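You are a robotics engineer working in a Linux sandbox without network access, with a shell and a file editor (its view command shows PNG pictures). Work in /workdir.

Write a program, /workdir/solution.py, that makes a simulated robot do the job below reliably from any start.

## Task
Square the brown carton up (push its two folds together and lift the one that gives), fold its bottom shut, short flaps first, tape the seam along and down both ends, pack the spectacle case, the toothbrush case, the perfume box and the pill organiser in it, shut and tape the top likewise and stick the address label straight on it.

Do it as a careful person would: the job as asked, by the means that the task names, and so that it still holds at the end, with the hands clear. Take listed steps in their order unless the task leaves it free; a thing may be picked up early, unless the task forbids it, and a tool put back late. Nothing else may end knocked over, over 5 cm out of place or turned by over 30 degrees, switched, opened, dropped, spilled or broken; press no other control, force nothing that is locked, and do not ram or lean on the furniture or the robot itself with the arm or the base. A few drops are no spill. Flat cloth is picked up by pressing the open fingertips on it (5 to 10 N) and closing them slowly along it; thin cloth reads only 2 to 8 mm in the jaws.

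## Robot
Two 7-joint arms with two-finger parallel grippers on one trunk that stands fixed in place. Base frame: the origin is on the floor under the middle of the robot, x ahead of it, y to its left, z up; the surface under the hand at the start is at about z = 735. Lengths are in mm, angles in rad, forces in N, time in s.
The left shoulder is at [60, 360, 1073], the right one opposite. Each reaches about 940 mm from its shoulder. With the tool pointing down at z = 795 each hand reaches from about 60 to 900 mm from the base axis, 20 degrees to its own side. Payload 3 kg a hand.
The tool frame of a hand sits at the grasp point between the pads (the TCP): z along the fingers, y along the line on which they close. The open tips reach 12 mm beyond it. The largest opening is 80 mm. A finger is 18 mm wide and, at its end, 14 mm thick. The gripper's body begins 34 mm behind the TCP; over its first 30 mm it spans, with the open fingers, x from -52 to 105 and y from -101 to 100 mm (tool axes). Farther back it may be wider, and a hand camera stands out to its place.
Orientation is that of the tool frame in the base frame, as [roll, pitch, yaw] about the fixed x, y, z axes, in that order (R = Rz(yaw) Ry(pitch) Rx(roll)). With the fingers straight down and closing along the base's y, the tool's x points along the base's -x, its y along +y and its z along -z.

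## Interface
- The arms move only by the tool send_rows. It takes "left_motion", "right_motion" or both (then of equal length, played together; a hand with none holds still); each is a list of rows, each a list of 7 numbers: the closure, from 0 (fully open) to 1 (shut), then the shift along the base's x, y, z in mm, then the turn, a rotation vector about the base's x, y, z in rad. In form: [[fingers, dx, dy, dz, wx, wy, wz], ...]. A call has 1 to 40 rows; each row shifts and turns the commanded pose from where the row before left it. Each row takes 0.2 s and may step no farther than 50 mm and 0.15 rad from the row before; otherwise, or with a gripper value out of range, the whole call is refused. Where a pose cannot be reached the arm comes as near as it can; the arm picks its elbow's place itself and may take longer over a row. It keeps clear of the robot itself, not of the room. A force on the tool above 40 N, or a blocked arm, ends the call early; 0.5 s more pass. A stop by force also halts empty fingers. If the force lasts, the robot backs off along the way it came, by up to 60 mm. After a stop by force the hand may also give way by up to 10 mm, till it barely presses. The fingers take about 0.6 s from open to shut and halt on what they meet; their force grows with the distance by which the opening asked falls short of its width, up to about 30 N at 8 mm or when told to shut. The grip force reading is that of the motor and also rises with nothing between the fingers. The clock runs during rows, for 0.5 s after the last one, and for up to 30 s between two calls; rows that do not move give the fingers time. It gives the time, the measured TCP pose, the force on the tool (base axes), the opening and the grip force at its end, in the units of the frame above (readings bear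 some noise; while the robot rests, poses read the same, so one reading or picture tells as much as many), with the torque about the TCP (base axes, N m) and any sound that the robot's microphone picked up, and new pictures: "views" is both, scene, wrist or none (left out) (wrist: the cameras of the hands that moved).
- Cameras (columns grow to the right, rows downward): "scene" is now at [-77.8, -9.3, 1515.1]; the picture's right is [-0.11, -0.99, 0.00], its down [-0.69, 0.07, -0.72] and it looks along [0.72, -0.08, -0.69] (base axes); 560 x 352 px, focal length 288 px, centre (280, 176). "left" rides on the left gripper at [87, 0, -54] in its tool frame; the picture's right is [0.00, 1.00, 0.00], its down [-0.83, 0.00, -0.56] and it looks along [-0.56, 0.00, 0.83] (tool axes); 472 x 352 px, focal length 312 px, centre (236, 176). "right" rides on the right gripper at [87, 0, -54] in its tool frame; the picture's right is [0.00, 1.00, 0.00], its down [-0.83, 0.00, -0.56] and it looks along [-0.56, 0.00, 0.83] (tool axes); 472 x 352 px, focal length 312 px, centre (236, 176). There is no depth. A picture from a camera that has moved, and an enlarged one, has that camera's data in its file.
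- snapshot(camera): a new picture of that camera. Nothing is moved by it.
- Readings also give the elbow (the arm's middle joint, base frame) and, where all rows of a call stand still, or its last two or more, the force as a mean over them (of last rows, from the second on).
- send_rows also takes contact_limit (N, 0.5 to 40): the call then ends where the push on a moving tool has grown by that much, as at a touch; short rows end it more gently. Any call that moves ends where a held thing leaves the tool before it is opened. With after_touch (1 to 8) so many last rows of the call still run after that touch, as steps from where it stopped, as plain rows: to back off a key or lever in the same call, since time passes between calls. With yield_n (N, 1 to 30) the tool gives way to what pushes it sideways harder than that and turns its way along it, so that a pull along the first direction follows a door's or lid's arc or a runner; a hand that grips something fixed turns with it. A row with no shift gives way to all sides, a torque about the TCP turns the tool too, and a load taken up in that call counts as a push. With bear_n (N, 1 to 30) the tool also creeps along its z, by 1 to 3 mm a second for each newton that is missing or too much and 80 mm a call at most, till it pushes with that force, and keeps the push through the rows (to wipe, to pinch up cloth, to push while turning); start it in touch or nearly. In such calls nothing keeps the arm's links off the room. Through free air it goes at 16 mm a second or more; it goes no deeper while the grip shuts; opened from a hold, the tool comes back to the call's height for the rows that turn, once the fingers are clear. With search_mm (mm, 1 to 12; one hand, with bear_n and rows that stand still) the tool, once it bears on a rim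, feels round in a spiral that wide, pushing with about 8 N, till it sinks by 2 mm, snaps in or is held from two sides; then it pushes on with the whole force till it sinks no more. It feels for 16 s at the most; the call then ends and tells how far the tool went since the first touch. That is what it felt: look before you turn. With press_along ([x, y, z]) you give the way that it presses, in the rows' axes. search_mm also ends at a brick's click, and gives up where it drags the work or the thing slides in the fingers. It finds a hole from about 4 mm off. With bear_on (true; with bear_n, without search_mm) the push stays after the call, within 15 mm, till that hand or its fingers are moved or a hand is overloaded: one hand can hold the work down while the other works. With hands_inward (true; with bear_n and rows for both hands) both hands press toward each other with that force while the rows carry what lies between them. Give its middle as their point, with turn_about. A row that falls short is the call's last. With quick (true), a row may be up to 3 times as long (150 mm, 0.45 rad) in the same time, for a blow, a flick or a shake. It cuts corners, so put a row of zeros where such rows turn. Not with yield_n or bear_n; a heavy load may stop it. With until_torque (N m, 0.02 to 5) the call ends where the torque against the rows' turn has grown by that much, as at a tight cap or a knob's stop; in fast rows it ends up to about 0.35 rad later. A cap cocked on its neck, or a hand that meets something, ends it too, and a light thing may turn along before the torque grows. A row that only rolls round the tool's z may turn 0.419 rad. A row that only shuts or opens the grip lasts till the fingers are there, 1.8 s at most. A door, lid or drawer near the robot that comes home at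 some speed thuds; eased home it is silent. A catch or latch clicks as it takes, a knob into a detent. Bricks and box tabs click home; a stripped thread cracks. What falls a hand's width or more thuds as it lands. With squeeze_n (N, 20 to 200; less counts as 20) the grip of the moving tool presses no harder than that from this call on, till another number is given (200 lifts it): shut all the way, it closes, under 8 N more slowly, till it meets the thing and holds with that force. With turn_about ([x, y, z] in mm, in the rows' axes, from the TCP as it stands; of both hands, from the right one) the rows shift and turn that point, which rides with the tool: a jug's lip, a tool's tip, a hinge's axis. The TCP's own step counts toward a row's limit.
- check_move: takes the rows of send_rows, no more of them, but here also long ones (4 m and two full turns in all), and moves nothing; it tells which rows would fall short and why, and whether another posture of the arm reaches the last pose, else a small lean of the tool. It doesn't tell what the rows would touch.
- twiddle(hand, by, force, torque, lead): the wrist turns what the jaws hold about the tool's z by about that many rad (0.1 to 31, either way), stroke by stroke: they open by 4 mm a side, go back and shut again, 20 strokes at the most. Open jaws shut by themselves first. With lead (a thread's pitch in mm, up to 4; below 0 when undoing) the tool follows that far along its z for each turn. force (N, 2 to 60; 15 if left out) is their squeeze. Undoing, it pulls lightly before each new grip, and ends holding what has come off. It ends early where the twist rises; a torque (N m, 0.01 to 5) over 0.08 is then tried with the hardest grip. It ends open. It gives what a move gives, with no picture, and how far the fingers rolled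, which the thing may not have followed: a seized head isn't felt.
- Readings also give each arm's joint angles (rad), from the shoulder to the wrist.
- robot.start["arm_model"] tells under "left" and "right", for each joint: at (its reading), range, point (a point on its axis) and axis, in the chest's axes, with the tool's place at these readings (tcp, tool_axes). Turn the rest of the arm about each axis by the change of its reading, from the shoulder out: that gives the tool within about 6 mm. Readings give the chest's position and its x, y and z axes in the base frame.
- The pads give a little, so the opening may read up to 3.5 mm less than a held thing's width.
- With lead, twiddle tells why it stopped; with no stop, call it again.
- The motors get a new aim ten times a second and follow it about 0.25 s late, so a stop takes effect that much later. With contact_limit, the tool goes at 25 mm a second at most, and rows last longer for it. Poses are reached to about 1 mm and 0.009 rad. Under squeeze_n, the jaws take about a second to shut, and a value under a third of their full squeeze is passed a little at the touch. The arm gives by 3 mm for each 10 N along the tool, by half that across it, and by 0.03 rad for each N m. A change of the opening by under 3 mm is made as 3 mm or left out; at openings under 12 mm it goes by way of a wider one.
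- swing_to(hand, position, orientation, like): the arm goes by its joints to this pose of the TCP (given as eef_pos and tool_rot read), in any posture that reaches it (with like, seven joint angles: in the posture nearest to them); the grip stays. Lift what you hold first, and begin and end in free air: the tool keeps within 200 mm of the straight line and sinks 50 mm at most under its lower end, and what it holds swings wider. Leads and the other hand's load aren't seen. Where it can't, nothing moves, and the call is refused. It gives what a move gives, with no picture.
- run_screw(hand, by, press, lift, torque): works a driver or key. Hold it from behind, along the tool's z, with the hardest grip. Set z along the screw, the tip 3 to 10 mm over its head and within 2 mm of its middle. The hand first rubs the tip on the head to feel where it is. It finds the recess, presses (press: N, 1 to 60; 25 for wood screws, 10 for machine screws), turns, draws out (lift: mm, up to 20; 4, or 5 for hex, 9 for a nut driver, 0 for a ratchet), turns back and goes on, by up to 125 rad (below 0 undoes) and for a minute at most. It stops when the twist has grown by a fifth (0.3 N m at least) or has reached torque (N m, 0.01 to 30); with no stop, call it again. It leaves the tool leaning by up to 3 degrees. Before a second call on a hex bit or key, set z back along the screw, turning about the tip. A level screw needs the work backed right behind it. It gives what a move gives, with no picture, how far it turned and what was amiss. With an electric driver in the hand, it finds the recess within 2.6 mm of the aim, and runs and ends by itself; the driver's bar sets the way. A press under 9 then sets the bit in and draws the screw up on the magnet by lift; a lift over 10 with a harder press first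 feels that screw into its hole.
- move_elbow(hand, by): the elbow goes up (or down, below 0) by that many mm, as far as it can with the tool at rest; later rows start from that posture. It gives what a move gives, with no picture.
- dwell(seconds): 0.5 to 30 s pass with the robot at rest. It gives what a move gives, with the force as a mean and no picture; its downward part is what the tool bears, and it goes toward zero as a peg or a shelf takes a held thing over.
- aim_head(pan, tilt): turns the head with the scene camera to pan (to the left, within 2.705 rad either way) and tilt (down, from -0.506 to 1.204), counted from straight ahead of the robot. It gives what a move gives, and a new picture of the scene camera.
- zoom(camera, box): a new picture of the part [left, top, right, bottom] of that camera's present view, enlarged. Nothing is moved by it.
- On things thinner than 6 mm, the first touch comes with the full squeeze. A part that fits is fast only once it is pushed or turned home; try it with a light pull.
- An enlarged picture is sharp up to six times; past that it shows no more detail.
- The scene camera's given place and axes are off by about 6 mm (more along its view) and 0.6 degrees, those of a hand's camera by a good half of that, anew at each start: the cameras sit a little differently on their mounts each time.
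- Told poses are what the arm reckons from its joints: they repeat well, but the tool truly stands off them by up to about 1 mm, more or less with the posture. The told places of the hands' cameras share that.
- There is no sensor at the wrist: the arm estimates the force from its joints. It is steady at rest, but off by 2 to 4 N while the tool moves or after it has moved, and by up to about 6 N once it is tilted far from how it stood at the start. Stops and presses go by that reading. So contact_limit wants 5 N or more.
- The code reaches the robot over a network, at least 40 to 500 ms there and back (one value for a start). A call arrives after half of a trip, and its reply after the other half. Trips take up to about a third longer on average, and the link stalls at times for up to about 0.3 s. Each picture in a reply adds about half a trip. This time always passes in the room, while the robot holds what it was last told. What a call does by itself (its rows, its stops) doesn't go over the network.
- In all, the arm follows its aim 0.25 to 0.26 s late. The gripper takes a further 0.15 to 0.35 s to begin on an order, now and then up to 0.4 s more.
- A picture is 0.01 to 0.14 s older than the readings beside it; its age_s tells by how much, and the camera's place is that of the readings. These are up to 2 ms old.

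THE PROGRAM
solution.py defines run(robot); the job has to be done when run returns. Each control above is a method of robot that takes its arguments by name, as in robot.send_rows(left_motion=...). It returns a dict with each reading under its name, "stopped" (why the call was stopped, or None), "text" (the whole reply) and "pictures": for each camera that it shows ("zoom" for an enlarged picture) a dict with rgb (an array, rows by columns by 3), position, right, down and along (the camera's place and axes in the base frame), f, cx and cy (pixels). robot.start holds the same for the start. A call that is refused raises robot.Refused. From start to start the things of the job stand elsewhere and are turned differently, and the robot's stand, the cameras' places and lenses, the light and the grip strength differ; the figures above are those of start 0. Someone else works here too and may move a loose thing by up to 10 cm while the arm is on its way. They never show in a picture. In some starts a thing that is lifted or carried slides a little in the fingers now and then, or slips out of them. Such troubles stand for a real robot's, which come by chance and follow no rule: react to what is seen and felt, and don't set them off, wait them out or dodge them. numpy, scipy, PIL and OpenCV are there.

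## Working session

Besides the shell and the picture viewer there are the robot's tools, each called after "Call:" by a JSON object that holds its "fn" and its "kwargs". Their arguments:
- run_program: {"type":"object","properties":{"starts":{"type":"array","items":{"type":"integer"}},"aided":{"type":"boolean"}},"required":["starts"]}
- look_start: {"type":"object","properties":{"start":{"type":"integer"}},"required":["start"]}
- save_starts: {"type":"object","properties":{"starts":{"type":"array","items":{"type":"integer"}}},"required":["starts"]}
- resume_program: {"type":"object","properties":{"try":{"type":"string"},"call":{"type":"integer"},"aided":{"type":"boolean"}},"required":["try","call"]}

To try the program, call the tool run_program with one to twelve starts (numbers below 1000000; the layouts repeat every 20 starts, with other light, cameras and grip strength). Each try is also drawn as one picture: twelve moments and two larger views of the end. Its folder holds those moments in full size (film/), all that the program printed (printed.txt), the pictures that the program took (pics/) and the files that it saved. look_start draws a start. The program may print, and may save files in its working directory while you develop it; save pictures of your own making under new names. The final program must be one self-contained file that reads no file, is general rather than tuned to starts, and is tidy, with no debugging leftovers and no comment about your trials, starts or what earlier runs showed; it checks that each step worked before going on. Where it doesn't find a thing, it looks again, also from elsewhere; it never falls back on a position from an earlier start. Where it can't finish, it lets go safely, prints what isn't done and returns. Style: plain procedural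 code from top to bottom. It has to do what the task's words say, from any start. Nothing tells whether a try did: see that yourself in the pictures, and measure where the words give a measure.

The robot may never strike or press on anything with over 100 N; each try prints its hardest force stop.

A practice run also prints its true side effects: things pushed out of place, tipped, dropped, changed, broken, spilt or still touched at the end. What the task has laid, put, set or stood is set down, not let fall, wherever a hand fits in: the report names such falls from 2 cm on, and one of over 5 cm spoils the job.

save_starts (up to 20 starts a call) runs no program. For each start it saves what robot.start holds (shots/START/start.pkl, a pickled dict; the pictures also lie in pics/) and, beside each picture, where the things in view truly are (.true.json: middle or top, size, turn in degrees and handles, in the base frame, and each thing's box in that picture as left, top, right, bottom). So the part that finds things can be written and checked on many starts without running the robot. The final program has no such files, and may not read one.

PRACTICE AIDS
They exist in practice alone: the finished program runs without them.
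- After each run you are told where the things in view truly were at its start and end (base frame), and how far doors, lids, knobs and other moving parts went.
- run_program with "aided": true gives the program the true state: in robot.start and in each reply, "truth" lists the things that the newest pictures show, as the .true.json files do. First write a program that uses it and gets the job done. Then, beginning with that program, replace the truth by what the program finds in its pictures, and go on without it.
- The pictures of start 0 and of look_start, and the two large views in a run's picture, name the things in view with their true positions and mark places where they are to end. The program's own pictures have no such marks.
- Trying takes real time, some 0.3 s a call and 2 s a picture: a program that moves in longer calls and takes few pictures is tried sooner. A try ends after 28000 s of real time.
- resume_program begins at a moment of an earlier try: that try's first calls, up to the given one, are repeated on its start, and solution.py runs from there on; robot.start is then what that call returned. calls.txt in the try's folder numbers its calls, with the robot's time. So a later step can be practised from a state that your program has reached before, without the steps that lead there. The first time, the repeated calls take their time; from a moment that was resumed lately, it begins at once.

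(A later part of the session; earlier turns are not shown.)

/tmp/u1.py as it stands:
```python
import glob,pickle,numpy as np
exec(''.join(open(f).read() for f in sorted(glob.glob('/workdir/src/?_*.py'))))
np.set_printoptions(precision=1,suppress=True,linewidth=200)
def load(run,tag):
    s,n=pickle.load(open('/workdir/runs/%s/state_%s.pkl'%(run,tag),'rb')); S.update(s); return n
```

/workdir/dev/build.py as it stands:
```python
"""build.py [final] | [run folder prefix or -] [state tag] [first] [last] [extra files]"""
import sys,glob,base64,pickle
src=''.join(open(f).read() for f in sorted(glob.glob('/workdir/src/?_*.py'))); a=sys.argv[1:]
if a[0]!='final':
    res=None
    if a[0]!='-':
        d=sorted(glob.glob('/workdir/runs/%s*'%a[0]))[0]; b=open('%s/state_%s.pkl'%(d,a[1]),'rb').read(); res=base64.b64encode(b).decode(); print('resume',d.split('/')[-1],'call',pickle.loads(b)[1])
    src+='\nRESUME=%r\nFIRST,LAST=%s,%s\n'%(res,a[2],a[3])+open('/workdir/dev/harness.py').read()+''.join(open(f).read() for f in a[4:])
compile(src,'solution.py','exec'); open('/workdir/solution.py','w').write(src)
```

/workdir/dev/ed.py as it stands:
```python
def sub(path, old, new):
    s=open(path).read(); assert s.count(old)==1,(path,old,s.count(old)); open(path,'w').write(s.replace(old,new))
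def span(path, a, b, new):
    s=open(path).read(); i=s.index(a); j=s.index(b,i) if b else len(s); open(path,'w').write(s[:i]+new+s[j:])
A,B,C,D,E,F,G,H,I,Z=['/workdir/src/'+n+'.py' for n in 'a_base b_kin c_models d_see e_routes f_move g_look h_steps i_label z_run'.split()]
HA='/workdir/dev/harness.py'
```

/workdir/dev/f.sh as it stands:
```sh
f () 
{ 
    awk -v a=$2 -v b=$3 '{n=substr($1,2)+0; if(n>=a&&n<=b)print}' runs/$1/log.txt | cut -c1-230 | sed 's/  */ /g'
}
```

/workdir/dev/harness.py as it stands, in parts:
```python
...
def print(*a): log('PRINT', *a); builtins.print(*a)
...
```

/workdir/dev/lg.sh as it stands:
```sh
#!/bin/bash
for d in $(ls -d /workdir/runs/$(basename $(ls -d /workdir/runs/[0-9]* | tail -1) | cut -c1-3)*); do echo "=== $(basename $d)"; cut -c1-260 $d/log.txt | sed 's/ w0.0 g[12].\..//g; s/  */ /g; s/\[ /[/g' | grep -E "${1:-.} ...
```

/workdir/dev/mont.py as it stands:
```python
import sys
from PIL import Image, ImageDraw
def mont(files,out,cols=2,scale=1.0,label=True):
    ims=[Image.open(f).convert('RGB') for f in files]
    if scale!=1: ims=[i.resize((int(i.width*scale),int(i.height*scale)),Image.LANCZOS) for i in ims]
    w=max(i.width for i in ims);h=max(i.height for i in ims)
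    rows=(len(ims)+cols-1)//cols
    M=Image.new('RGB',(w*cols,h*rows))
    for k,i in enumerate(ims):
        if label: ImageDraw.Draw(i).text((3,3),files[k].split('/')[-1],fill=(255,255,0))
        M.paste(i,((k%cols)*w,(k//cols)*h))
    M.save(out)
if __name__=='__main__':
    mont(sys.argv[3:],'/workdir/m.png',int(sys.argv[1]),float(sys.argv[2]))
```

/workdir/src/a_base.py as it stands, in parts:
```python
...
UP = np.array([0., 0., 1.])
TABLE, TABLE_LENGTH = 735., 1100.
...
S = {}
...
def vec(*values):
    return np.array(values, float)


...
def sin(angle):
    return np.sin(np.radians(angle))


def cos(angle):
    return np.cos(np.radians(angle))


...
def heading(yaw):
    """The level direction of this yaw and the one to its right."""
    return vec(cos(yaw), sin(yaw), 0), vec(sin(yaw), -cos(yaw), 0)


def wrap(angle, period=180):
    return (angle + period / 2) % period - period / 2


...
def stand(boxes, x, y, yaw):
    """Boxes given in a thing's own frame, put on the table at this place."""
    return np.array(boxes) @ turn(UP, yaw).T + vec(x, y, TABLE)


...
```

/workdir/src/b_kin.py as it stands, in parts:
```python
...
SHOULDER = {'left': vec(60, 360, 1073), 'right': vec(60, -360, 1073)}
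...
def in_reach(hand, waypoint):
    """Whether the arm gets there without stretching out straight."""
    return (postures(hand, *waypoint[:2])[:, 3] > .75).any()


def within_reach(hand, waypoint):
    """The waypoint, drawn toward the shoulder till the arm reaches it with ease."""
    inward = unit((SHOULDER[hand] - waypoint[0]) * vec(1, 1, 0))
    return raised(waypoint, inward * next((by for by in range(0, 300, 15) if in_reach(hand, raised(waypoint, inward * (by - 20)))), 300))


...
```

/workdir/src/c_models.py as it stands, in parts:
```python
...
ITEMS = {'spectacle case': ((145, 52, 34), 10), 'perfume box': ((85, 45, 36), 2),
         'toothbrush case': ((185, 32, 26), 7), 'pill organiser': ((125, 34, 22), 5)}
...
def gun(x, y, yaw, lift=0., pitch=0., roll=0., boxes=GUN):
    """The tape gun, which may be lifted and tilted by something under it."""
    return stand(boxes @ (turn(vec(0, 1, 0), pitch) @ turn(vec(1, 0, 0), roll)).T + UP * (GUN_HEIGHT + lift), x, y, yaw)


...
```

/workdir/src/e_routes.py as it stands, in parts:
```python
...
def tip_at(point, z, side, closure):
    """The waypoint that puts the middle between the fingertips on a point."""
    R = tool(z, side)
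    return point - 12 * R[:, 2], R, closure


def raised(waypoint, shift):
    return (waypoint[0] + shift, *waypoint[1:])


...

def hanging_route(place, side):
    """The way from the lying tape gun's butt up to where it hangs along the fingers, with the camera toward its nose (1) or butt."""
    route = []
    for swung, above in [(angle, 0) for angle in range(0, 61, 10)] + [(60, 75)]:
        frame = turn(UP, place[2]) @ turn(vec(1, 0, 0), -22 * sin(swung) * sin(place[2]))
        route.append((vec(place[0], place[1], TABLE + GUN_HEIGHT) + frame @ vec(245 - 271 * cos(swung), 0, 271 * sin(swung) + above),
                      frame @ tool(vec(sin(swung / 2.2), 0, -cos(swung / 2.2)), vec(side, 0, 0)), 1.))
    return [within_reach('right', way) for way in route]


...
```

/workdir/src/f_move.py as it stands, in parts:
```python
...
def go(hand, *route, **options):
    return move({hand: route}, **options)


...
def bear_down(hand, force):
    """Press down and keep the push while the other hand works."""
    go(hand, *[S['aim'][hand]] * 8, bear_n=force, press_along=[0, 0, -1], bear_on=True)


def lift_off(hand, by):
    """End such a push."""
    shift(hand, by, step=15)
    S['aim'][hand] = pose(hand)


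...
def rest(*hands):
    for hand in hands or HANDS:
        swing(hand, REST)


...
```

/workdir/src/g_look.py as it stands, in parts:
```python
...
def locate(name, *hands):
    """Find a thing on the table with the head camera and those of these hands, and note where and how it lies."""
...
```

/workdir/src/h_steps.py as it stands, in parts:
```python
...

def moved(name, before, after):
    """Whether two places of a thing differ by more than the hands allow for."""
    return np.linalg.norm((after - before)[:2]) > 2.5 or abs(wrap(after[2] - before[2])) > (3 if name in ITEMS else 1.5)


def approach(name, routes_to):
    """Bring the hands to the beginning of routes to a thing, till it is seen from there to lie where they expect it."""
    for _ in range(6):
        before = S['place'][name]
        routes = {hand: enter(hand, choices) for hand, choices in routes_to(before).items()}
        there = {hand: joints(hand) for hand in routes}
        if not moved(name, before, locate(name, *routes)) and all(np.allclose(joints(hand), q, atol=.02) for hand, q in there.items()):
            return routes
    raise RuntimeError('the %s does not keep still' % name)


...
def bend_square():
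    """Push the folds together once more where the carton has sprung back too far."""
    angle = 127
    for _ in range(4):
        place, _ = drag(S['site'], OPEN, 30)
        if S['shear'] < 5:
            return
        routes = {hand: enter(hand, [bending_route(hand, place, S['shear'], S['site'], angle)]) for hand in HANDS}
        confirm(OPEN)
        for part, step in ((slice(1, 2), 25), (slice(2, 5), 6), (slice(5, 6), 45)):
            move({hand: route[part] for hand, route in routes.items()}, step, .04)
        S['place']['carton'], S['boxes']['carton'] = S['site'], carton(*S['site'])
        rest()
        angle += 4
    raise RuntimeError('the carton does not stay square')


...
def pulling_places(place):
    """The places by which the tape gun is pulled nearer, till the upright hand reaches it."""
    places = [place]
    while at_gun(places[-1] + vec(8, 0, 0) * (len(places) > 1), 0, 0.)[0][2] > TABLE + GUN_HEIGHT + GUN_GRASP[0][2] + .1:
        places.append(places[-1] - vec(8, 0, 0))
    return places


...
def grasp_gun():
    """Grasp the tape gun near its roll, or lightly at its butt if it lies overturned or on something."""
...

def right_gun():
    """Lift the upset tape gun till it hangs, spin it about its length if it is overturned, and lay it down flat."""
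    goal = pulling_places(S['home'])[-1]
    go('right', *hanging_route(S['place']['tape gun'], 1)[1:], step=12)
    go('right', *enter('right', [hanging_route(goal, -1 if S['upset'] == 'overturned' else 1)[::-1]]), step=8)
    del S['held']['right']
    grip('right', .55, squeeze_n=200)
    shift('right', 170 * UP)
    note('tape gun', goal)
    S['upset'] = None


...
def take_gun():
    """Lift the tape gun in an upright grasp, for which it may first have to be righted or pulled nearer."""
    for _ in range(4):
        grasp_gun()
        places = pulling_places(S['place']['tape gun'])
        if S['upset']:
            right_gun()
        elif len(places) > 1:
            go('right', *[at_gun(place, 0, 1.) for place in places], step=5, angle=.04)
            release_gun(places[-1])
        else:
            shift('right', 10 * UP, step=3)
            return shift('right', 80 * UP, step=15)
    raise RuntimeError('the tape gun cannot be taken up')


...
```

Call:
{"fn": "run_program", "kwargs": {"starts": [68,71,72,73,75], "aided": true}}

```text
start 68: the program ran to its end; ended at 155 s after 89 calls; force stops 0; side effects: none; picture: runs/117_start68/film.png
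truly, at the start (base frame, mm): brown carton middle [750.0, -22.0, 737.0], turned -89.0 degrees; spectacle case middle [754.0, 335.0, 752.0], turned -20.0 degrees; brown carton inside top [706.0, -23.0, 823.0], turned -89.0 degrees; toothbrush case middle [756.0, -414.0, 748.0], turned -89.0 degrees; perfume box middle [745.0, 177.0, 753.0], turned -102.0 degrees; pill organiser middle [652.0, -378.0, 746.0], turned -102.0 degrees; address label middle [908.0, 299.0, 810.0], turned -73.0 degrees; brown carton back bottom flap middle [660.0, -194.0, 747.0], turned to 0.0 degrees (shut 90.0, open 0.0); brown carton back wall middle [754.0, -191.0, 747.0], turned to 178.0 degrees (shut 90.0, open 0.0); brown carton front bottom flap middle [656.0, -24.0, 737.0], turned to 0.0 degrees (shut 90.0, open 0.0); brown carton left bottom flap middle [659.0, 11.0, 744.0], turned to 0.0 degrees (shut 90.0, open 0.0); brown carton back top flap middle [848.0, -189.0, 747.0], turned to 0.0 degrees (shut 90.0, open 0.0); brown carton left wall middle [749.0, 13.0, 744.0], turned to 2.0 degrees (shut 90.0, open 0.0); brown carton front top flap middle [844.0, -19.0, 737.0], turned to 0.0 degrees (shut 90.0, open 0.0); brown carton left top flap middle [839.0, 16.0, 744.0], turned to 0.0 degrees (shut 90.0, open 0.0)
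truly, at the end (base frame, mm): spectacle case middle [756.0, 343.0, 752.0], turned -18.0 degrees; brown carton inside top [700.0, 110.0, 823.0], turned -90.0 degrees; toothbrush case middle [756.0, -414.0, 748.0], turned -89.0 degrees; perfume box middle [737.0, 272.0, 753.0], turned -90.0 degrees; pill organiser middle [652.0, -378.0, 746.0], turned -102.0 degrees; address label middle [908.0, 299.0, 810.0], turned -73.0 degrees
truly, parts that move: brown carton back bottom flap turns from 90 (shut) to 0 (open) degrees: 0 at the start, 0 to 0 on the way, 0 at the end; brown carton back wall turns from 90 (shut) to 0 (open) degrees: 178 at the start, 178 to 178 on the way, 178 at the end; brown carton front bottom flap turns from 90 (shut) to 0 (open) degrees: 0 at the start, 0 to 0 on the way, 0 at the end; brown carton left bottom flap turns from 90 (shut) to 0 (open) degrees: 0 at the start, 0 to 0 on the way, 0 at the end; brown carton back top flap turns from 90 (shut) to 0 (open) degrees: 0 at the start, 0 to 0 on the way, 0 at the end; brown carton left wall turns from 90 (shut) to 0 (open) degrees: 2 at the start, 2 to 2 on the way, 2 at the end; brown carton front top flap turns from 90 (shut) to 0 (open) degrees: 0 at the start, 0 to 0 on the way, 0 at the end; brown carton left top flap turns from 90 (shut) to 0 (open) degrees: 0 at the start, 0 to 0 on the way, 0 at the end
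Trying again, because out of the reach of the right arm
Trying again, because out of the reach of the right arm
Trying again, because out of the reach of the right arm

start 71: the program ran to its end; ended at 112 s after 76 calls; force stops 0; side effects: none; picture: runs/117_start71/film.png
truly, at the start (base frame, mm): brown carton middle [681.0, 51.0, 737.0], turned -87.0 degrees; spectacle case middle [734.0, 364.0, 752.0], turned 178.0 degrees; brown carton inside top [637.0, 49.0, 823.0], turned -87.0 degrees; toothbrush case middle [699.0, -358.0, 748.0], turned -94.0 degrees; perfume box middle [700.0, 249.0, 753.0], turned -137.0 degrees; pill organiser middle [641.0, -369.0, 746.0], turned -93.0 degrees; address label middle [870.0, 265.0, 810.0], turned -78.0 degrees; brown carton left bottom flap middle [589.0, 81.0, 744.0], turned to 0.0 degrees (shut 90.0, open 0.0); brown carton back bottom flap middle [597.0, -124.0, 747.0], turned to 0.0 degrees (shut 90.0, open 0.0); brown carton front bottom flap middle [588.0, 46.0, 737.0], turned to 0.0 degrees (shut 90.0, open 0.0); brown carton left wall middle [679.0, 86.0, 744.0], turned to 2.0 degrees (shut 90.0, open 0.0); brown carton back wall middle [691.0, -118.0, 747.0], turned to 178.0 degrees (shut 90.0, open 0.0); brown carton left top flap middle [769.0, 92.0, 744.0], turned to 0.0 degrees (shut 90.0, open 0.0); brown carton back top flap middle [785.0, -113.0, 747.0], turned to 0.0 degrees (shut 90.0, open 0.0); brown carton front top flap middle [775.0, 57.0, 737.0], turned to 0.0 degrees (shut 90.0, open 0.0); red tape gun middle [817.0, -394.0, 764.0], turned -89.0 degrees
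truly, at the end (base frame, mm): spectacle case middle [735.0, 366.0, 752.0], turned 178.0 degrees; brown carton inside top [630.0, 170.0, 823.0], turned -88.0 degrees; toothbrush case middle [699.0, -358.0, 748.0], turned -94.0 degrees; perfume box middle [707.0, 316.0, 753.0], turned -180.0 degrees; pill organiser middle [641.0, -369.0, 746.0], turned -93.0 degrees; address label middle [870.0, 265.0, 810.0], turned -78.0 degrees
truly, parts that move: brown carton left bottom flap turns from 90 (shut) to 0 (open) degrees: 0 at the start, 0 to 0 on the way, 0 at the end; brown carton back bottom flap turns from 90 (shut) to 0 (open) degrees: 0 at the start, 0 to 0 on the way, 0 at the end; brown carton front bottom flap turns from 90 (shut) to 0 (open) degrees: 0 at the start, 0 to 0 on the way, 0 at the end; brown carton left wall turns from 90 (shut) to 0 (open) degrees: 2 at the start, 2 to 2 on the way, 2 at the end; brown carton back wall turns from 90 (shut) to 0 (open) degrees: 178 at the start, 178 to 178 on the way, 178 at the end; brown carton left top flap turns from 90 (shut) to 0 (open) degrees: 0 at the start, 0 to 0 on the way, 0 at the end; brown carton back top flap turns from 90 (shut) to 0 (open) degrees: 0 at the start, 0 to 0 on the way, 0 at the end; brown carton front top flap turns from 90 (shut) to 0 (open) degrees: 0 at the start, 0 to 0 on the way, 0 at the end
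Trying again, because out of the reach of the right arm
Trying again, because out of the reach of the right arm
Trying again, because out of the reach of the right arm

start 72: the program ran to its end; ended at 108 s after 74 calls; force stops 0; side effects: none; picture: runs/117_start72/film.png
truly, at the start (base frame, mm): brown carton middle [739.0, 56.0, 737.0], turned -95.0 degrees; spectacle case middle [617.0, 334.0, 752.0], turned 74.0 degrees; brown carton inside top [695.0, 61.0, 823.0], turned -95.0 degrees; toothbrush case middle [646.0, -363.0, 748.0], turned -89.0 degrees; perfume box middle [715.0, 367.0, 753.0], turned 70.0 degrees; pill organiser middle [583.0, -393.0, 746.0], turned -78.0 degrees; address label middle [808.0, 271.0, 810.0], turned -99.0 degrees; brown carton back bottom flap middle [629.0, -104.0, 747.0], turned to 0.0 degrees (shut 90.0, open 0.0); brown carton left bottom flap middle [653.0, 100.0, 744.0], turned to 0.0 degrees (shut 90.0, open 0.0); brown carton back wall middle [723.0, -113.0, 747.0], turned to 178.0 degrees (shut 90.0, open 0.0); brown carton front bottom flap middle [646.0, 65.0, 737.0], turned to 0.0 degrees (shut 90.0, open 0.0); brown carton left wall middle [742.0, 91.0, 744.0], turned to 2.0 degrees (shut 90.0, open 0.0); label feeder middle [834.0, 267.0, 772.0], turned -99.0 degrees; brown carton back top flap middle [816.0, -122.0, 747.0], turned to 0.0 degrees (shut 90.0, open 0.0)
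truly, at the end (base frame, mm): spectacle case middle [617.0, 334.0, 752.0], turned 74.0 degrees; brown carton inside top [689.0, 107.0, 823.0], turned -98.0 degrees; toothbrush case middle [646.0, -363.0, 748.0], turned -89.0 degrees; perfume box middle [715.0, 367.0, 753.0], turned 70.0 degrees; pill organiser middle [583.0, -393.0, 746.0], turned -78.0 degrees; address label middle [808.0, 271.0, 810.0], turned -99.0 degrees
truly, parts that move: brown carton back bottom flap turns from 90 (shut) to 0 (open) degrees: 0 at the start, 0 to 0 on the way, 0 at the end; brown carton left bottom flap turns from 90 (shut) to 0 (open) degrees: 0 at the start, 0 to 0 on the way, 0 at the end; brown carton back wall turns from 90 (shut) to 0 (open) degrees: 178 at the start, 178 to 178 on the way, 178 at the end; brown carton front bottom flap turns from 90 (shut) to 0 (open) degrees: 0 at the start, 0 to 0 on the way, 0 at the end; brown carton left wall turns from 90 (shut) to 0 (open) degrees: 2 at the start, 2 to 2 on the way, 2 at the end; brown carton back top flap turns from 90 (shut) to 0 (open) degrees: 0 at the start, 0 to 0 on the way, 0 at the end; brown carton left top flap turns from 90 (shut) to 0 (open) degrees: 0 at the start, -0.1 to 0 on the way, -0.1 at the end; brown carton front top flap turns from 90 (shut) to 0 (open) degrees: 0 at the start, 0 to 0 on the way, 0 at the end
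Trying again, because out of the reach of the right arm
Trying again, because out of the reach of the right arm
Trying again, because out of the reach of the right arm

start 73: the program ran to its end; ended at 134 s after 74 calls; force stops 0; side effects: none; picture: runs/117_start73/film.png
truly, at the start (base frame, mm): brown carton middle [737.0, -147.0, 737.0], turned -90.0 degrees; spectacle case middle [622.0, 113.0, 752.0], turned -88.0 degrees; brown carton inside top [692.0, -147.0, 823.0], turned -90.0 degrees; toothbrush case middle [694.0, -624.0, 748.0], turned -83.0 degrees; perfume box middle [723.0, 136.0, 753.0], turned 121.0 degrees; pill organiser middle [632.0, -601.0, 746.0], turned 93.0 degrees; address label middle [837.0, 113.0, 810.0], turned -90.0 degrees; brown carton back bottom flap middle [643.0, -317.0, 747.0], turned to 0.0 degrees (shut 90.0, open 0.0); brown carton left bottom flap middle [647.0, -112.0, 744.0], turned to 0.0 degrees (shut 90.0, open 0.0); brown carton front bottom flap middle [643.0, -147.0, 737.0], turned to 0.0 degrees (shut 90.0, open 0.0); brown carton back wall middle [737.0, -317.0, 747.0], turned to 178.0 degrees (shut 90.0, open 0.0); brown carton left wall middle [737.0, -112.0, 744.0], turned to 2.0 degrees (shut 90.0, open 0.0)
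truly, at the end (base frame, mm): spectacle case middle [621.0, 128.0, 752.0], turned -90.0 degrees; brown carton inside top [685.0, -63.0, 823.0], turned -91.0 degrees; toothbrush case middle [694.0, -624.0, 748.0], turned -83.0 degrees; perfume box middle [723.0, 136.0, 753.0], turned 121.0 degrees; pill organiser middle [632.0, -601.0, 746.0], turned 93.0 degrees; address label middle [837.0, 113.0, 810.0], turned -90.0 degrees
truly, parts that move: brown carton back bottom flap turns from 90 (shut) to 0 (open) degrees: 0 at the start, 0 to 0 on the way, 0 at the end; brown carton left bottom flap turns from 90 (shut) to 0 (open) degrees: 0 at the start, 0 to 0 on the way, -0 at the end; brown carton front bottom flap turns from 90 (shut) to 0 (open) degrees: 0 at the start, 0 to 0 on the way, 0 at the end; brown carton back wall turns from 90 (shut) to 0 (open) degrees: 178 at the start, 178 to 178 on the way, 178 at the end; brown carton left wall turns from 90 (shut) to 0 (open) degrees: 2 at the start, 2 to 2 on the way, 2 at the end; brown carton left top flap turns from 90 (shut) to 0 (open) degrees: 0 at the start, -0.2 to 0 on the way, -0.2 at the end; brown carton front top flap turns from 90 (shut) to 0 (open) degrees: 0 at the start, 0 to 0 on the way, 0 at the end; brown carton right bottom flap turns from 90 (shut) to 0 (open) degrees: -0 at the start, -0 to -0 on the way, -0 at the end
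Trying again, because out of the reach of the right arm
Trying again, because out of the reach of the right arm
Trying again, because out of the reach of the right arm

start 75: the program ran to its end; ended at 245 s after 153 calls; force stops 0; side effects: none; picture: runs/117_start75/film.png
truly, at the start (base frame, mm): brown carton middle [744.0, -39.0, 737.0], turned -85.0 degrees; spectacle case middle [770.0, 271.0, 752.0], turned 172.0 degrees; brown carton inside top [699.0, -43.0, 823.0], turned -85.0 degrees; toothbrush case middle [809.0, -458.0, 748.0], turned -89.0 degrees; perfume box middle [840.0, 164.0, 753.0], turned 66.0 degrees; pill organiser middle [714.0, -547.0, 746.0], turned -65.0 degrees; address label middle [947.0, 223.0, 810.0], turned -72.0 degrees; brown carton back bottom flap middle [665.0, -216.0, 747.0], turned to 0.0 degrees (shut 90.0, open 0.0); brown carton right bottom flap middle [672.0, -251.0, 740.0], turned to -0.0 degrees (shut 90.0, open 0.0); brown carton front bottom flap middle [650.0, -47.0, 737.0], turned to 0.0 degrees (shut 90.0, open 0.0); brown carton left bottom flap middle [651.0, -12.0, 744.0], turned to 0.0 degrees (shut 90.0, open 0.0); brown carton back wall middle [759.0, -208.0, 747.0], turned to 178.0 degrees (shut 90.0, open 0.0); brown carton left wall middle [741.0, -4.0, 744.0], turned to 2.0 degrees (shut 90.0, open 0.0); brown carton left top flap middle [830.0, 4.0, 744.0], turned to 0.0 degrees (shut 90.0, open 0.0); brown carton back top flap middle [852.0, -200.0, 747.0], turned to 0.0 degrees (shut 90.0, open 0.0); brown carton front top flap middle [837.0, -31.0, 737.0], turned to 0.0 degrees (shut 90.0, open 0.0)
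truly, at the end (base frame, mm): spectacle case middle [769.0, 295.0, 752.0], turned -170.0 degrees; brown carton inside top [714.0, 89.0, 824.0], turned -96.0 degrees; toothbrush case middle [664.0, -464.0, 748.0], turned -17.0 degrees; perfume box middle [854.0, 236.0, 753.0], turned 83.0 degrees; pill organiser middle [709.0, -551.0, 746.0], turned -57.0 degrees; address label middle [947.0, 223.0, 810.0], turned -72.0 degrees
truly, parts that move: brown carton back bottom flap turns from 90 (shut) to 0 (open) degrees: 0 at the start, 0 to 0 on the way, 0 at the end; brown carton right bottom flap turns from 90 (shut) to 0 (open) degrees: -0 at the start, -0 to -0 on the way, -0 at the end; brown carton front bottom flap turns from 90 (shut) to 0 (open) degrees: 0 at the start, 0 to 0 on the way, -0 at the end; brown carton left bottom flap turns from 90 (shut) to 0 (open) degrees: 0 at the start, 0 to 0 on the way, 0 at the end; brown carton back wall turns from 90 (shut) to 0 (open) degrees: 178 at the start, 178 to 178 on the way, 178 at the end; brown carton left wall turns from 90 (shut) to 0 (open) degrees: 2 at the start, 2 to 2 on the way, 2 at the end; brown carton left top flap turns from 90 (shut) to 0 (open) degrees: 0 at the start, -0.1 to 0 on the way, -0 at the end; brown carton back top flap turns from 90 (shut) to 0 (open) degrees: 0 at the start, 0 to 0.3 on the way, 0.3 at the end
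Trying again, because something was in the way of the fingers
Trying again, because something was in the way of the fingers
Trying again, because something was in the way of the fingers
```

```bash
cd /workdir; dev/lg.sh 'DROP|BACK|FAIL' | cut -c1-70 | paste -s -d' '; python3 dev/mont.py 4 0.55 runs/117*/drop*.png
```

```text
=== 117_start68 [77] DROP 1.88 False [89] FAILED RuntimeError('out of the reach of the right arm') [('extra === 117_start71 [65] DROP 2.58 True [76] FAILED RuntimeError('out of the reach of the right arm') [('extra === 117_start72 [63] DROP 1.67 False [74] FAILED RuntimeError('out of the reach of the right arm') [('extra === 117_start73 [63] DROP 2.54 True [74] FAILED RuntimeError('out of the reach of the right arm') [('extra === 117_start75 [81] DROP 2.23 False [153] FAILED RuntimeError('something was in the way of the fingers') [
```

View /workdir/m.png

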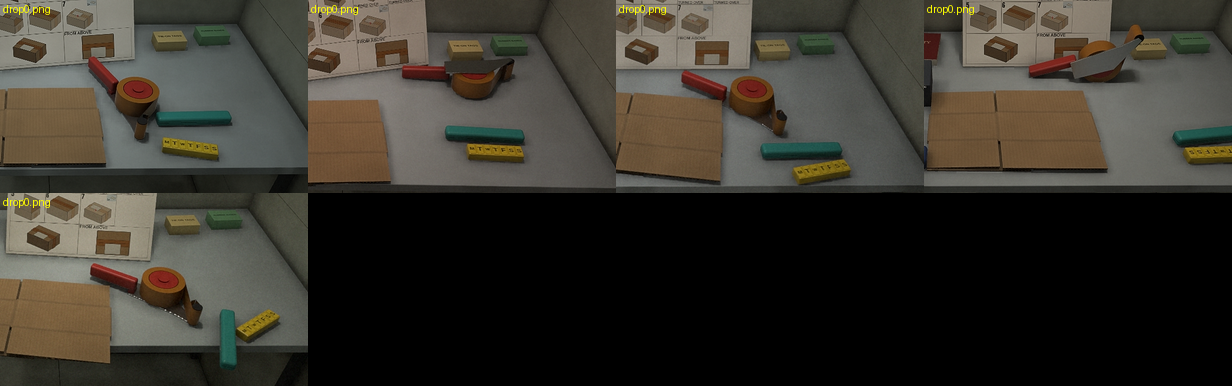

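```bash
cd /workdir; cat > /tmp/e5.py <<'EOF'
exec(open('/workdir/dev/ed.py').read())
sub(E,"def hanging_route(",'''def sliding_route(place, goal, overturned):
    """The way of two fingertips down onto the tape gun's roll, and with it toward goal."""
    def tips(place, height, bearing):
        roll = stand([(130.5, -26 if overturned else 26, 60 + height)], *place)[0]
        return tip_at(roll - vec(10, 0, 0), heading(bearing)[0] - UP, UP, .3)

    spin = np.clip(wrap(goal[2] - place[2], 360), -50, 50)
    bearing = np.degrees(np.arctan2(*(place - SHOULDER['right'])[1::-1])) - spin / 3
    return ([within_reach('right', tips(place, 170, bearing))] + [tips(place, height, bearing) for height in (75, 0)]
            + [tips(goal, 0, bearing + spin)])


def hanging_route(''')
sub(H,"def right_gun():",'''def astray():
    """Whether the tape gun lies far from where it was first taken, or beyond the reach of a grasp."""
    place = locate('tape gun')
    change = place - S['home']
    return np.linalg.norm(change[:2]) > 110 or abs(wrap(change[2], 360)) > 25 or len(pulling_places(place)) > 4 and change[0] > 15


def slide_gun():
    """Slide the tape gun back under two fingertips, which also tips it off its edge."""
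    def routes_to(place):
        return {'right': [sliding_route(place, pulling_places(S['home'])[-1], S['upset'] == 'overturned')]}

    _, above, start, end = approach('tape gun', routes_to, 4)['right']
    go('right', above, step=15)
    if go('right', raised(start, -20 * UP), step=3, contact_limit=7):
        bear_down('right', 8)
        go('right', raised(end, S['aim']['right'][0] - start[0]), step=5, angle=.03, bear_n=8, press_along=[0, 0, -1])
    lift_off('right', 150 * UP - vec(40, 0, 0))
    rest('right')


def right_gun():''')
sub(H,"""    for _ in range(4):
        grasp_gun()
""","""    for _ in range(7):
        if 'home' in S and astray():
            slide_gun()
            continue
        grasp_gun()
""")
sub(H,"to be righted or pulled nearer","to be slid back, righted or pulled nearer")
sub(H,"def moved(name, before, after):","def moved(name, before, after, slack):")
sub(H,"> 2.5 or abs(wrap(after[2] - before[2])) > (3 if name in ITEMS else 1.5)","> 2.5 * slack or abs(wrap(after[2] - before[2])) > (3 if name in ITEMS else 1.5) * slack")
sub(H,"def approach(name, routes_to):","def approach(name, routes_to, slack=1):")
sub(H,"locate(name, *routes)) and all(","locate(name, *routes), slack) and all(")
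EOF
python3 /tmp/e5.py; python3 dev/build.py - - 0 1 dev/g5.py; grep -h -A1 DROP runs/117*/log.txt | grep "tape gun" | cut -c1-150
```

```text
(no output)
```

Call:
{"fn": "run_program", "kwargs": {"starts": [68,71,73,75], "aided": true}}

```text
start 68: the program ran to its end; ended at 149 s after 87 calls; force stops 0; side effects: lp pills on the floor; picture: runs/118_start68/film.png
truly, at the start (base frame, mm): brown carton middle [750.0, -22.0, 737.0], turned -89.0 degrees; spectacle case middle [754.0, 335.0, 752.0], turned -20.0 degrees; brown carton inside top [706.0, -23.0, 823.0], turned -89.0 degrees; toothbrush case middle [756.0, -414.0, 748.0], turned -89.0 degrees; perfume box middle [745.0, 177.0, 753.0], turned -102.0 degrees; pill organiser middle [652.0, -378.0, 746.0], turned -102.0 degrees; address label middle [908.0, 299.0, 810.0], turned -73.0 degrees; brown carton back bottom flap middle [660.0, -194.0, 747.0], turned to 0.0 degrees (shut 90.0, open 0.0); brown carton back wall middle [754.0, -191.0, 747.0], turned to 178.0 degrees (shut 90.0, open 0.0); brown carton front bottom flap middle [656.0, -24.0, 737.0], turned to 0.0 degrees (shut 90.0, open 0.0); brown carton left bottom flap middle [659.0, 11.0, 744.0], turned to 0.0 degrees (shut 90.0, open 0.0); brown carton back top flap middle [848.0, -189.0, 747.0], turned to 0.0 degrees (shut 90.0, open 0.0); brown carton left wall middle [749.0, 13.0, 744.0], turned to 2.0 degrees (shut 90.0, open 0.0); brown carton front top flap middle [844.0, -19.0, 737.0], turned to 0.0 degrees (shut 90.0, open 0.0); brown carton left top flap middle [839.0, 16.0, 744.0], turned to 0.0 degrees (shut 90.0, open 0.0)
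truly, at the end (base frame, mm): spectacle case middle [755.0, 339.0, 752.0], turned -19.0 degrees; brown carton inside top [700.0, 104.0, 823.0], turned -89.0 degrees; toothbrush case middle [691.0, -420.0, 748.0], turned -79.0 degrees; perfume box middle [737.0, 267.0, 753.0], turned -89.0 degrees; pill organiser middle [794.0, -288.0, 11.0], turned -6.0 degrees; address label middle [908.0, 299.0, 810.0], turned -73.0 degrees
truly, parts that move: brown carton back bottom flap turns from 90 (shut) to 0 (open) degrees: 0 at the start, 0 to 0 on the way, 0 at the end; brown carton back wall turns from 90 (shut) to 0 (open) degrees: 178 at the start, 178 to 178 on the way, 178 at the end; brown carton front bottom flap turns from 90 (shut) to 0 (open) degrees: 0 at the start, 0 to 0 on the way, 0 at the end; brown carton left bottom flap turns from 90 (shut) to 0 (open) degrees: 0 at the start, 0 to 0 on the way, 0 at the end; brown carton back top flap turns from 90 (shut) to 0 (open) degrees: 0 at the start, 0 to 0 on the way, 0 at the end; brown carton left wall turns from 90 (shut) to 0 (open) degrees: 2 at the start, 2 to 2 on the way, 2 at the end; brown carton front top flap turns from 90 (shut) to 0 (open) degrees: 0 at the start, 0 to 0 on the way, 0 at the end; brown carton left top flap turns from 90 (shut) to 0 (open) degrees: 0 at the start, 0 to 0 on the way, 0 at the end
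Trying again, because out of the reach of the right arm
Trying again, because out of the reach of the right arm
Trying again, because out of the reach of the right arm

start 71: the program ran to its end; ended at 195 s after 137 calls; force stops 0; side effects: none; picture: runs/118_start71/film.png
truly, at the start (base frame, mm): brown carton middle [681.0, 51.0, 737.0], turned -87.0 degrees; spectacle case middle [734.0, 364.0, 752.0], turned 178.0 degrees; brown carton inside top [637.0, 49.0, 823.0], turned -87.0 degrees; toothbrush case middle [699.0, -358.0, 748.0], turned -94.0 degrees; perfume box middle [700.0, 249.0, 753.0], turned -137.0 degrees; pill organiser middle [641.0, -369.0, 746.0], turned -93.0 degrees; address label middle [870.0, 265.0, 810.0], turned -78.0 degrees; brown carton left bottom flap middle [589.0, 81.0, 744.0], turned to 0.0 degrees (shut 90.0, open 0.0); brown carton back bottom flap middle [597.0, -124.0, 747.0], turned to 0.0 degrees (shut 90.0, open 0.0); brown carton front bottom flap middle [588.0, 46.0, 737.0], turned to 0.0 degrees (shut 90.0, open 0.0); brown carton left wall middle [679.0, 86.0, 744.0], turned to 2.0 degrees (shut 90.0, open 0.0); brown carton back wall middle [691.0, -118.0, 747.0], turned to 178.0 degrees (shut 90.0, open 0.0); brown carton left top flap middle [769.0, 92.0, 744.0], turned to 0.0 degrees (shut 90.0, open 0.0); brown carton back top flap middle [785.0, -113.0, 747.0], turned to 0.0 degrees (shut 90.0, open 0.0); brown carton front top flap middle [775.0, 57.0, 737.0], turned to 0.0 degrees (shut 90.0, open 0.0); red tape gun middle [817.0, -394.0, 764.0], turned -89.0 degrees
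truly, at the end (base frame, mm): spectacle case middle [735.0, 370.0, 752.0], turned 180.0 degrees; brown carton inside top [631.0, 176.0, 823.0], turned -88.0 degrees; toothbrush case middle [686.0, -356.0, 748.0], turned -101.0 degrees; perfume box middle [709.0, 321.0, 753.0], turned 180.0 degrees; pill organiser middle [641.0, -369.0, 746.0], turned -93.0 degrees; address label middle [870.0, 265.0, 810.0], turned -78.0 degrees
truly, parts that move: brown carton left bottom flap turns from 90 (shut) to 0 (open) degrees: 0 at the start, 0 to 0 on the way, 0 at the end; brown carton back bottom flap turns from 90 (shut) to 0 (open) degrees: 0 at the start, 0 to 0 on the way, 0 at the end; brown carton front bottom flap turns from 90 (shut) to 0 (open) degrees: 0 at the start, 0 to 0 on the way, 0 at the end; brown carton left wall turns from 90 (shut) to 0 (open) degrees: 2 at the start, 2 to 2 on the way, 2 at the end; brown carton back wall turns from 90 (shut) to 0 (open) degrees: 178 at the start, 178 to 178 on the way, 178 at the end; brown carton left top flap turns from 90 (shut) to 0 (open) degrees: 0 at the start, 0 to 0 on the way, 0 at the end; brown carton back top flap turns from 90 (shut) to 0 (open) degrees: 0 at the start, 0 to 0 on the way, 0 at the end; brown carton front top flap turns from 90 (shut) to 0 (open) degrees: 0 at the start, 0 to 0 on the way, 0 at the end
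Trying again, because out of the reach of the right arm
Trying again, because out of the reach of the right arm
Trying again, because out of the reach of the right arm

start 73: the program ran to its end; ended at 316 s after 176 calls; force stops 0; side effects: none; picture: runs/118_start73/film.png
truly, at the start (base frame, mm): brown carton middle [737.0, -147.0, 737.0], turned -90.0 degrees; spectacle case middle [622.0, 113.0, 752.0], turned -88.0 degrees; brown carton inside top [692.0, -147.0, 823.0], turned -90.0 degrees; toothbrush case middle [694.0, -624.0, 748.0], turned -83.0 degrees; perfume box middle [723.0, 136.0, 753.0], turned 121.0 degrees; pill organiser middle [632.0, -601.0, 746.0], turned 93.0 degrees; address label middle [837.0, 113.0, 810.0], turned -90.0 degrees; brown carton back bottom flap middle [643.0, -317.0, 747.0], turned to 0.0 degrees (shut 90.0, open 0.0); brown carton left bottom flap middle [647.0, -112.0, 744.0], turned to 0.0 degrees (shut 90.0, open 0.0); brown carton front bottom flap middle [643.0, -147.0, 737.0], turned to 0.0 degrees (shut 90.0, open 0.0); brown carton back wall middle [737.0, -317.0, 747.0], turned to 178.0 degrees (shut 90.0, open 0.0); brown carton left wall middle [737.0, -112.0, 744.0], turned to 2.0 degrees (shut 90.0, open 0.0)
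truly, at the end (base frame, mm): spectacle case middle [621.0, 126.0, 752.0], turned -90.0 degrees; brown carton inside top [685.0, -63.0, 823.0], turned -90.0 degrees; toothbrush case middle [694.0, -624.0, 748.0], turned -83.0 degrees; perfume box middle [723.0, 136.0, 753.0], turned 121.0 degrees; pill organiser middle [632.0, -601.0, 746.0], turned 93.0 degrees; address label middle [837.0, 113.0, 810.0], turned -90.0 degrees
truly, parts that move: brown carton back bottom flap turns from 90 (shut) to 0 (open) degrees: 0 at the start, 0 to 0 on the way, 0 at the end; brown carton left bottom flap turns from 90 (shut) to 0 (open) degrees: 0 at the start, 0 to 0 on the way, -0 at the end; brown carton front bottom flap turns from 90 (shut) to 0 (open) degrees: 0 at the start, 0 to 0 on the way, 0 at the end; brown carton back wall turns from 90 (shut) to 0 (open) degrees: 178 at the start, 178 to 178 on the way, 178 at the end; brown carton left wall turns from 90 (shut) to 0 (open) degrees: 2 at the start, 2 to 2 on the way, 2 at the end; brown carton left top flap turns from 90 (shut) to 0 (open) degrees: 0 at the start, -0.2 to 0 on the way, -0.2 at the end; brown carton front top flap turns from 90 (shut) to 0 (open) degrees: 0 at the start, 0 to 0 on the way, 0 at the end; brown carton right bottom flap turns from 90 (shut) to 0 (open) degrees: -0 at the start, -0 to -0 on the way, -0 at the end
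Trying again, because the tape gun is not to be seen
Trying again, because out of the reach of the right arm
Trying again, because the tape gun is not to be seen

start 75: the program ran to its end; ended at 213 s after 126 calls; force stops 0; side effects: none; picture: runs/118_start75/film.png
truly, at the start (base frame, mm): brown carton middle [744.0, -39.0, 737.0], turned -85.0 degrees; spectacle case middle [770.0, 271.0, 752.0], turned 172.0 degrees; brown carton inside top [699.0, -43.0, 823.0], turned -85.0 degrees; toothbrush case middle [809.0, -458.0, 748.0], turned -89.0 degrees; perfume box middle [840.0, 164.0, 753.0], turned 66.0 degrees; pill organiser middle [714.0, -547.0, 746.0], turned -65.0 degrees; address label middle [947.0, 223.0, 810.0], turned -72.0 degrees; brown carton back bottom flap middle [665.0, -216.0, 747.0], turned to 0.0 degrees (shut 90.0, open 0.0); brown carton right bottom flap middle [672.0, -251.0, 740.0], turned to -0.0 degrees (shut 90.0, open 0.0); brown carton front bottom flap middle [650.0, -47.0, 737.0], turned to 0.0 degrees (shut 90.0, open 0.0); brown carton left bottom flap middle [651.0, -12.0, 744.0], turned to 0.0 degrees (shut 90.0, open 0.0); brown carton back wall middle [759.0, -208.0, 747.0], turned to 178.0 degrees (shut 90.0, open 0.0); brown carton left wall middle [741.0, -4.0, 744.0], turned to 2.0 degrees (shut 90.0, open 0.0); brown carton left top flap middle [830.0, 4.0, 744.0], turned to 0.0 degrees (shut 90.0, open 0.0); brown carton back top flap middle [852.0, -200.0, 747.0], turned to 0.0 degrees (shut 90.0, open 0.0); brown carton front top flap middle [837.0, -31.0, 737.0], turned to 0.0 degrees (shut 90.0, open 0.0)
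truly, at the end (base frame, mm): spectacle case middle [768.0, 297.0, 752.0], turned -169.0 degrees; brown carton inside top [696.0, 109.0, 824.0], turned -105.0 degrees; toothbrush case middle [769.0, -447.0, 748.0], turned -96.0 degrees; perfume box middle [848.0, 237.0, 753.0], turned 84.0 degrees; pill organiser middle [714.0, -547.0, 746.0], turned -65.0 degrees; address label middle [947.0, 223.0, 810.0], turned -72.0 degrees
truly, parts that move: brown carton back bottom flap turns from 90 (shut) to 0 (open) degrees: 0 at the start, -0.3 to 0 on the way, -0.3 at the end; brown carton right bottom flap turns from 90 (shut) to 0 (open) degrees: -0 at the start, -0 to -0 on the way, -0 at the end; brown carton front bottom flap turns from 90 (shut) to 0 (open) degrees: 0 at the start, 0 to 0 on the way, 0 at the end; brown carton left bottom flap turns from 90 (shut) to 0 (open) degrees: 0 at the start, 0 to 0 on the way, 0 at the end; brown carton back wall turns from 90 (shut) to 0 (open) degrees: 178 at the start, 178 to 178 on the way, 178 at the end; brown carton left wall turns from 90 (shut) to 0 (open) degrees: 2 at the start, 2 to 2 on the way, 2 at the end; brown carton left top flap turns from 90 (shut) to 0 (open) degrees: 0 at the start, -0.1 to 0 on the way, -0 at the end; brown carton back top flap turns from 90 (shut) to 0 (open) degrees: 0 at the start, 0 to 0.4 on the way, 0.4 at the end
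Trying again, because something was in the way of the fingers
Trying again, because out of the reach of the right arm
Trying again, because out of the reach of the right arm
Trying again, because out of the reach of the right arm
```

```bash
cd /workdir; dev/lg.sh 'DROP|BACK|FAIL' | cut -c1-70 | paste -s -d' '; python3 dev/mont.py 4 0.55 runs/118*/drop*.png
```

```text
=== 118_start68 [79] DROP 2.62 False [87] FAILED RuntimeError('out of the reach of the right arm') [('extra === 118_start71 [63] DROP 1.33 True [100] BACK [117] DROP 1.80 False [137] FAILED RuntimeError('out of the reach of the right arm') [('extr === 118_start73 [64] DROP 3.65 True [176] FAILED RuntimeError('the tape gun is not to be seen') [('extra_s === 118_start75 [116] DROP 4.38 False [126] FAILED RuntimeError('out of the reach of the right arm') [('extr
```

View /workdir/m.png

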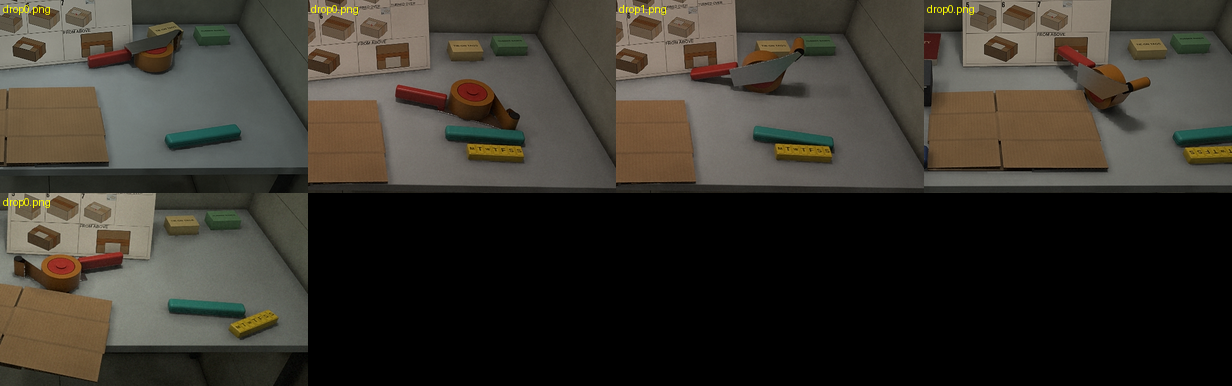

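```bash
cd /workdir; cat > /tmp/v5.py <<'EOF'
exec(open('/tmp/u1.py').read())
from PIL import Image
for lean in (45,55,65):
    print(lean,[max(x for x in range(800,1100,5) if in_reach('right',tip_at(vec(x,-360,TABLE+h),vec(sin(lean),0,-cos(lean)),UP,0))) for h in (57,130)])
def edge(x,y,yaw,lift=0,pitch=0,roll=0): return gun(x,y,yaw,lift,pitch-20,roll-90)
k=0
for run,n in (('118_start68',79),('118_start71',117),('118_start73',64),('118_start75',116),('117_start71',65),('117_start73',63),('117_start72',63)):
    f=[f for f in sorted(glob.glob('/workdir/runs/%s/pics/*zoom*.png'%run)+glob.glob('/workdir/runs/%s/pics/*scene*.png'%run))]
    tags=sorted(glob.glob('/workdir/runs/%s/state_d*'%run)); load(run,tags[-1].split('_')[-1][:-4])
    print(run,[x.split('/')[-1] for x in f][-8:]); break
EOF
python3 /tmp/v5.py; ls runs/118_start71/pics | tail -8; cat runs/118_start71/pics/$(ls runs/118_start71/pics | grep json | tail -1); . dev/f.sh; f 118_start71 63 100
```

```text
45 [960, 975]
55 [960, 985]
65 [955, 980]
118_start68 ['072_zoom.png', '074_zoom.png', '078_zoom.png', '097_zoom.png', '098_zoom.png', '100_zoom.png', '102_zoom.png', '105_zoom.png']
154_zoom.json
154_zoom.png
155_zoom.json
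155_zoom.png
156_zoom.json
156_zoom.png
158_zoom.json
158_zoom.png
{"position": [-75.4, 0.0, 1518.6], "right": [0.0011, -1.0, 0.0], "down": [-0.6593, -0.0007, -0.7519], "along": [0.7519, 0.0008, -0.6593], "f": 1701.3, "cx": 72.5, "cy": 390.1, "age_s": 0.108}[63] DROP 1.33 True
[64] == mark d0 t=91
[65] tape gun [ 823.8 -213. -107.8] err [-1.2 -0. -0.8] [0.81, 0.82, 0.32, 0.31] None [] 0.0 0
[69] tape gun ('right',) [ 824.6 -212.3 -107. ] err [-0.4 0.7 -0. ] [0.83, 0.83, 0.39, 0.39] None [ 1.6 9.8 -23.3] -0.8 0
[72] grip 22.1 [806.6, -266.4, 768.6]
[73] hub 57436 0.031 true tcp [56.1 0. 4.8] dir [93.2 17.3 1.2] grip 28.0 F [1.3, 0.8, 2.0]
[79] tape gun ('right',) [ 799.1 -210.8 -106.5] err [-0.9 1.2 0.5] [0.84, 0.53, 0.4, 0.4] None [ 1.9 10.1 -24.1] 0.0 0
[80] tape gun [ 798.7 -212.2 -106.4] err [-1.3 -0.2 0.6] [0.85, 0.85, 0.29, 0.28] None [] 0.0 0
[83] tape gun ('right',) [ 799.3 -210.8 -106.5] err [-0.7 1.2 0.5] [0.84, 0.84, 0.41, 0.4] None [ 1.2 10. -24.1] -0.2 0
[86] grip 22.1 [782.9, -266.4, 766.9]
[87] hub 58075 0.015 true tcp [56.7 -0.1 2.9] dir [93. 16.9 -0.1] grip 28.1 F [-1.0, -0.8, 1.8]
[90] hub 58044 0.005 true tcp [57.7 0.3 3.5] dir [94. 17.1 0.5] grip 28.2 F [-0.5, -1.5, -5.0]
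[99] tape gun ('right',) [ 796.7 -298.4 -88.7] err [-0.3 1.6 0.3] [0.85, 0.85, 0.35, 0.37] None [ 0.9 9.8 -24.2] -0.2 0
[100] BACK
```

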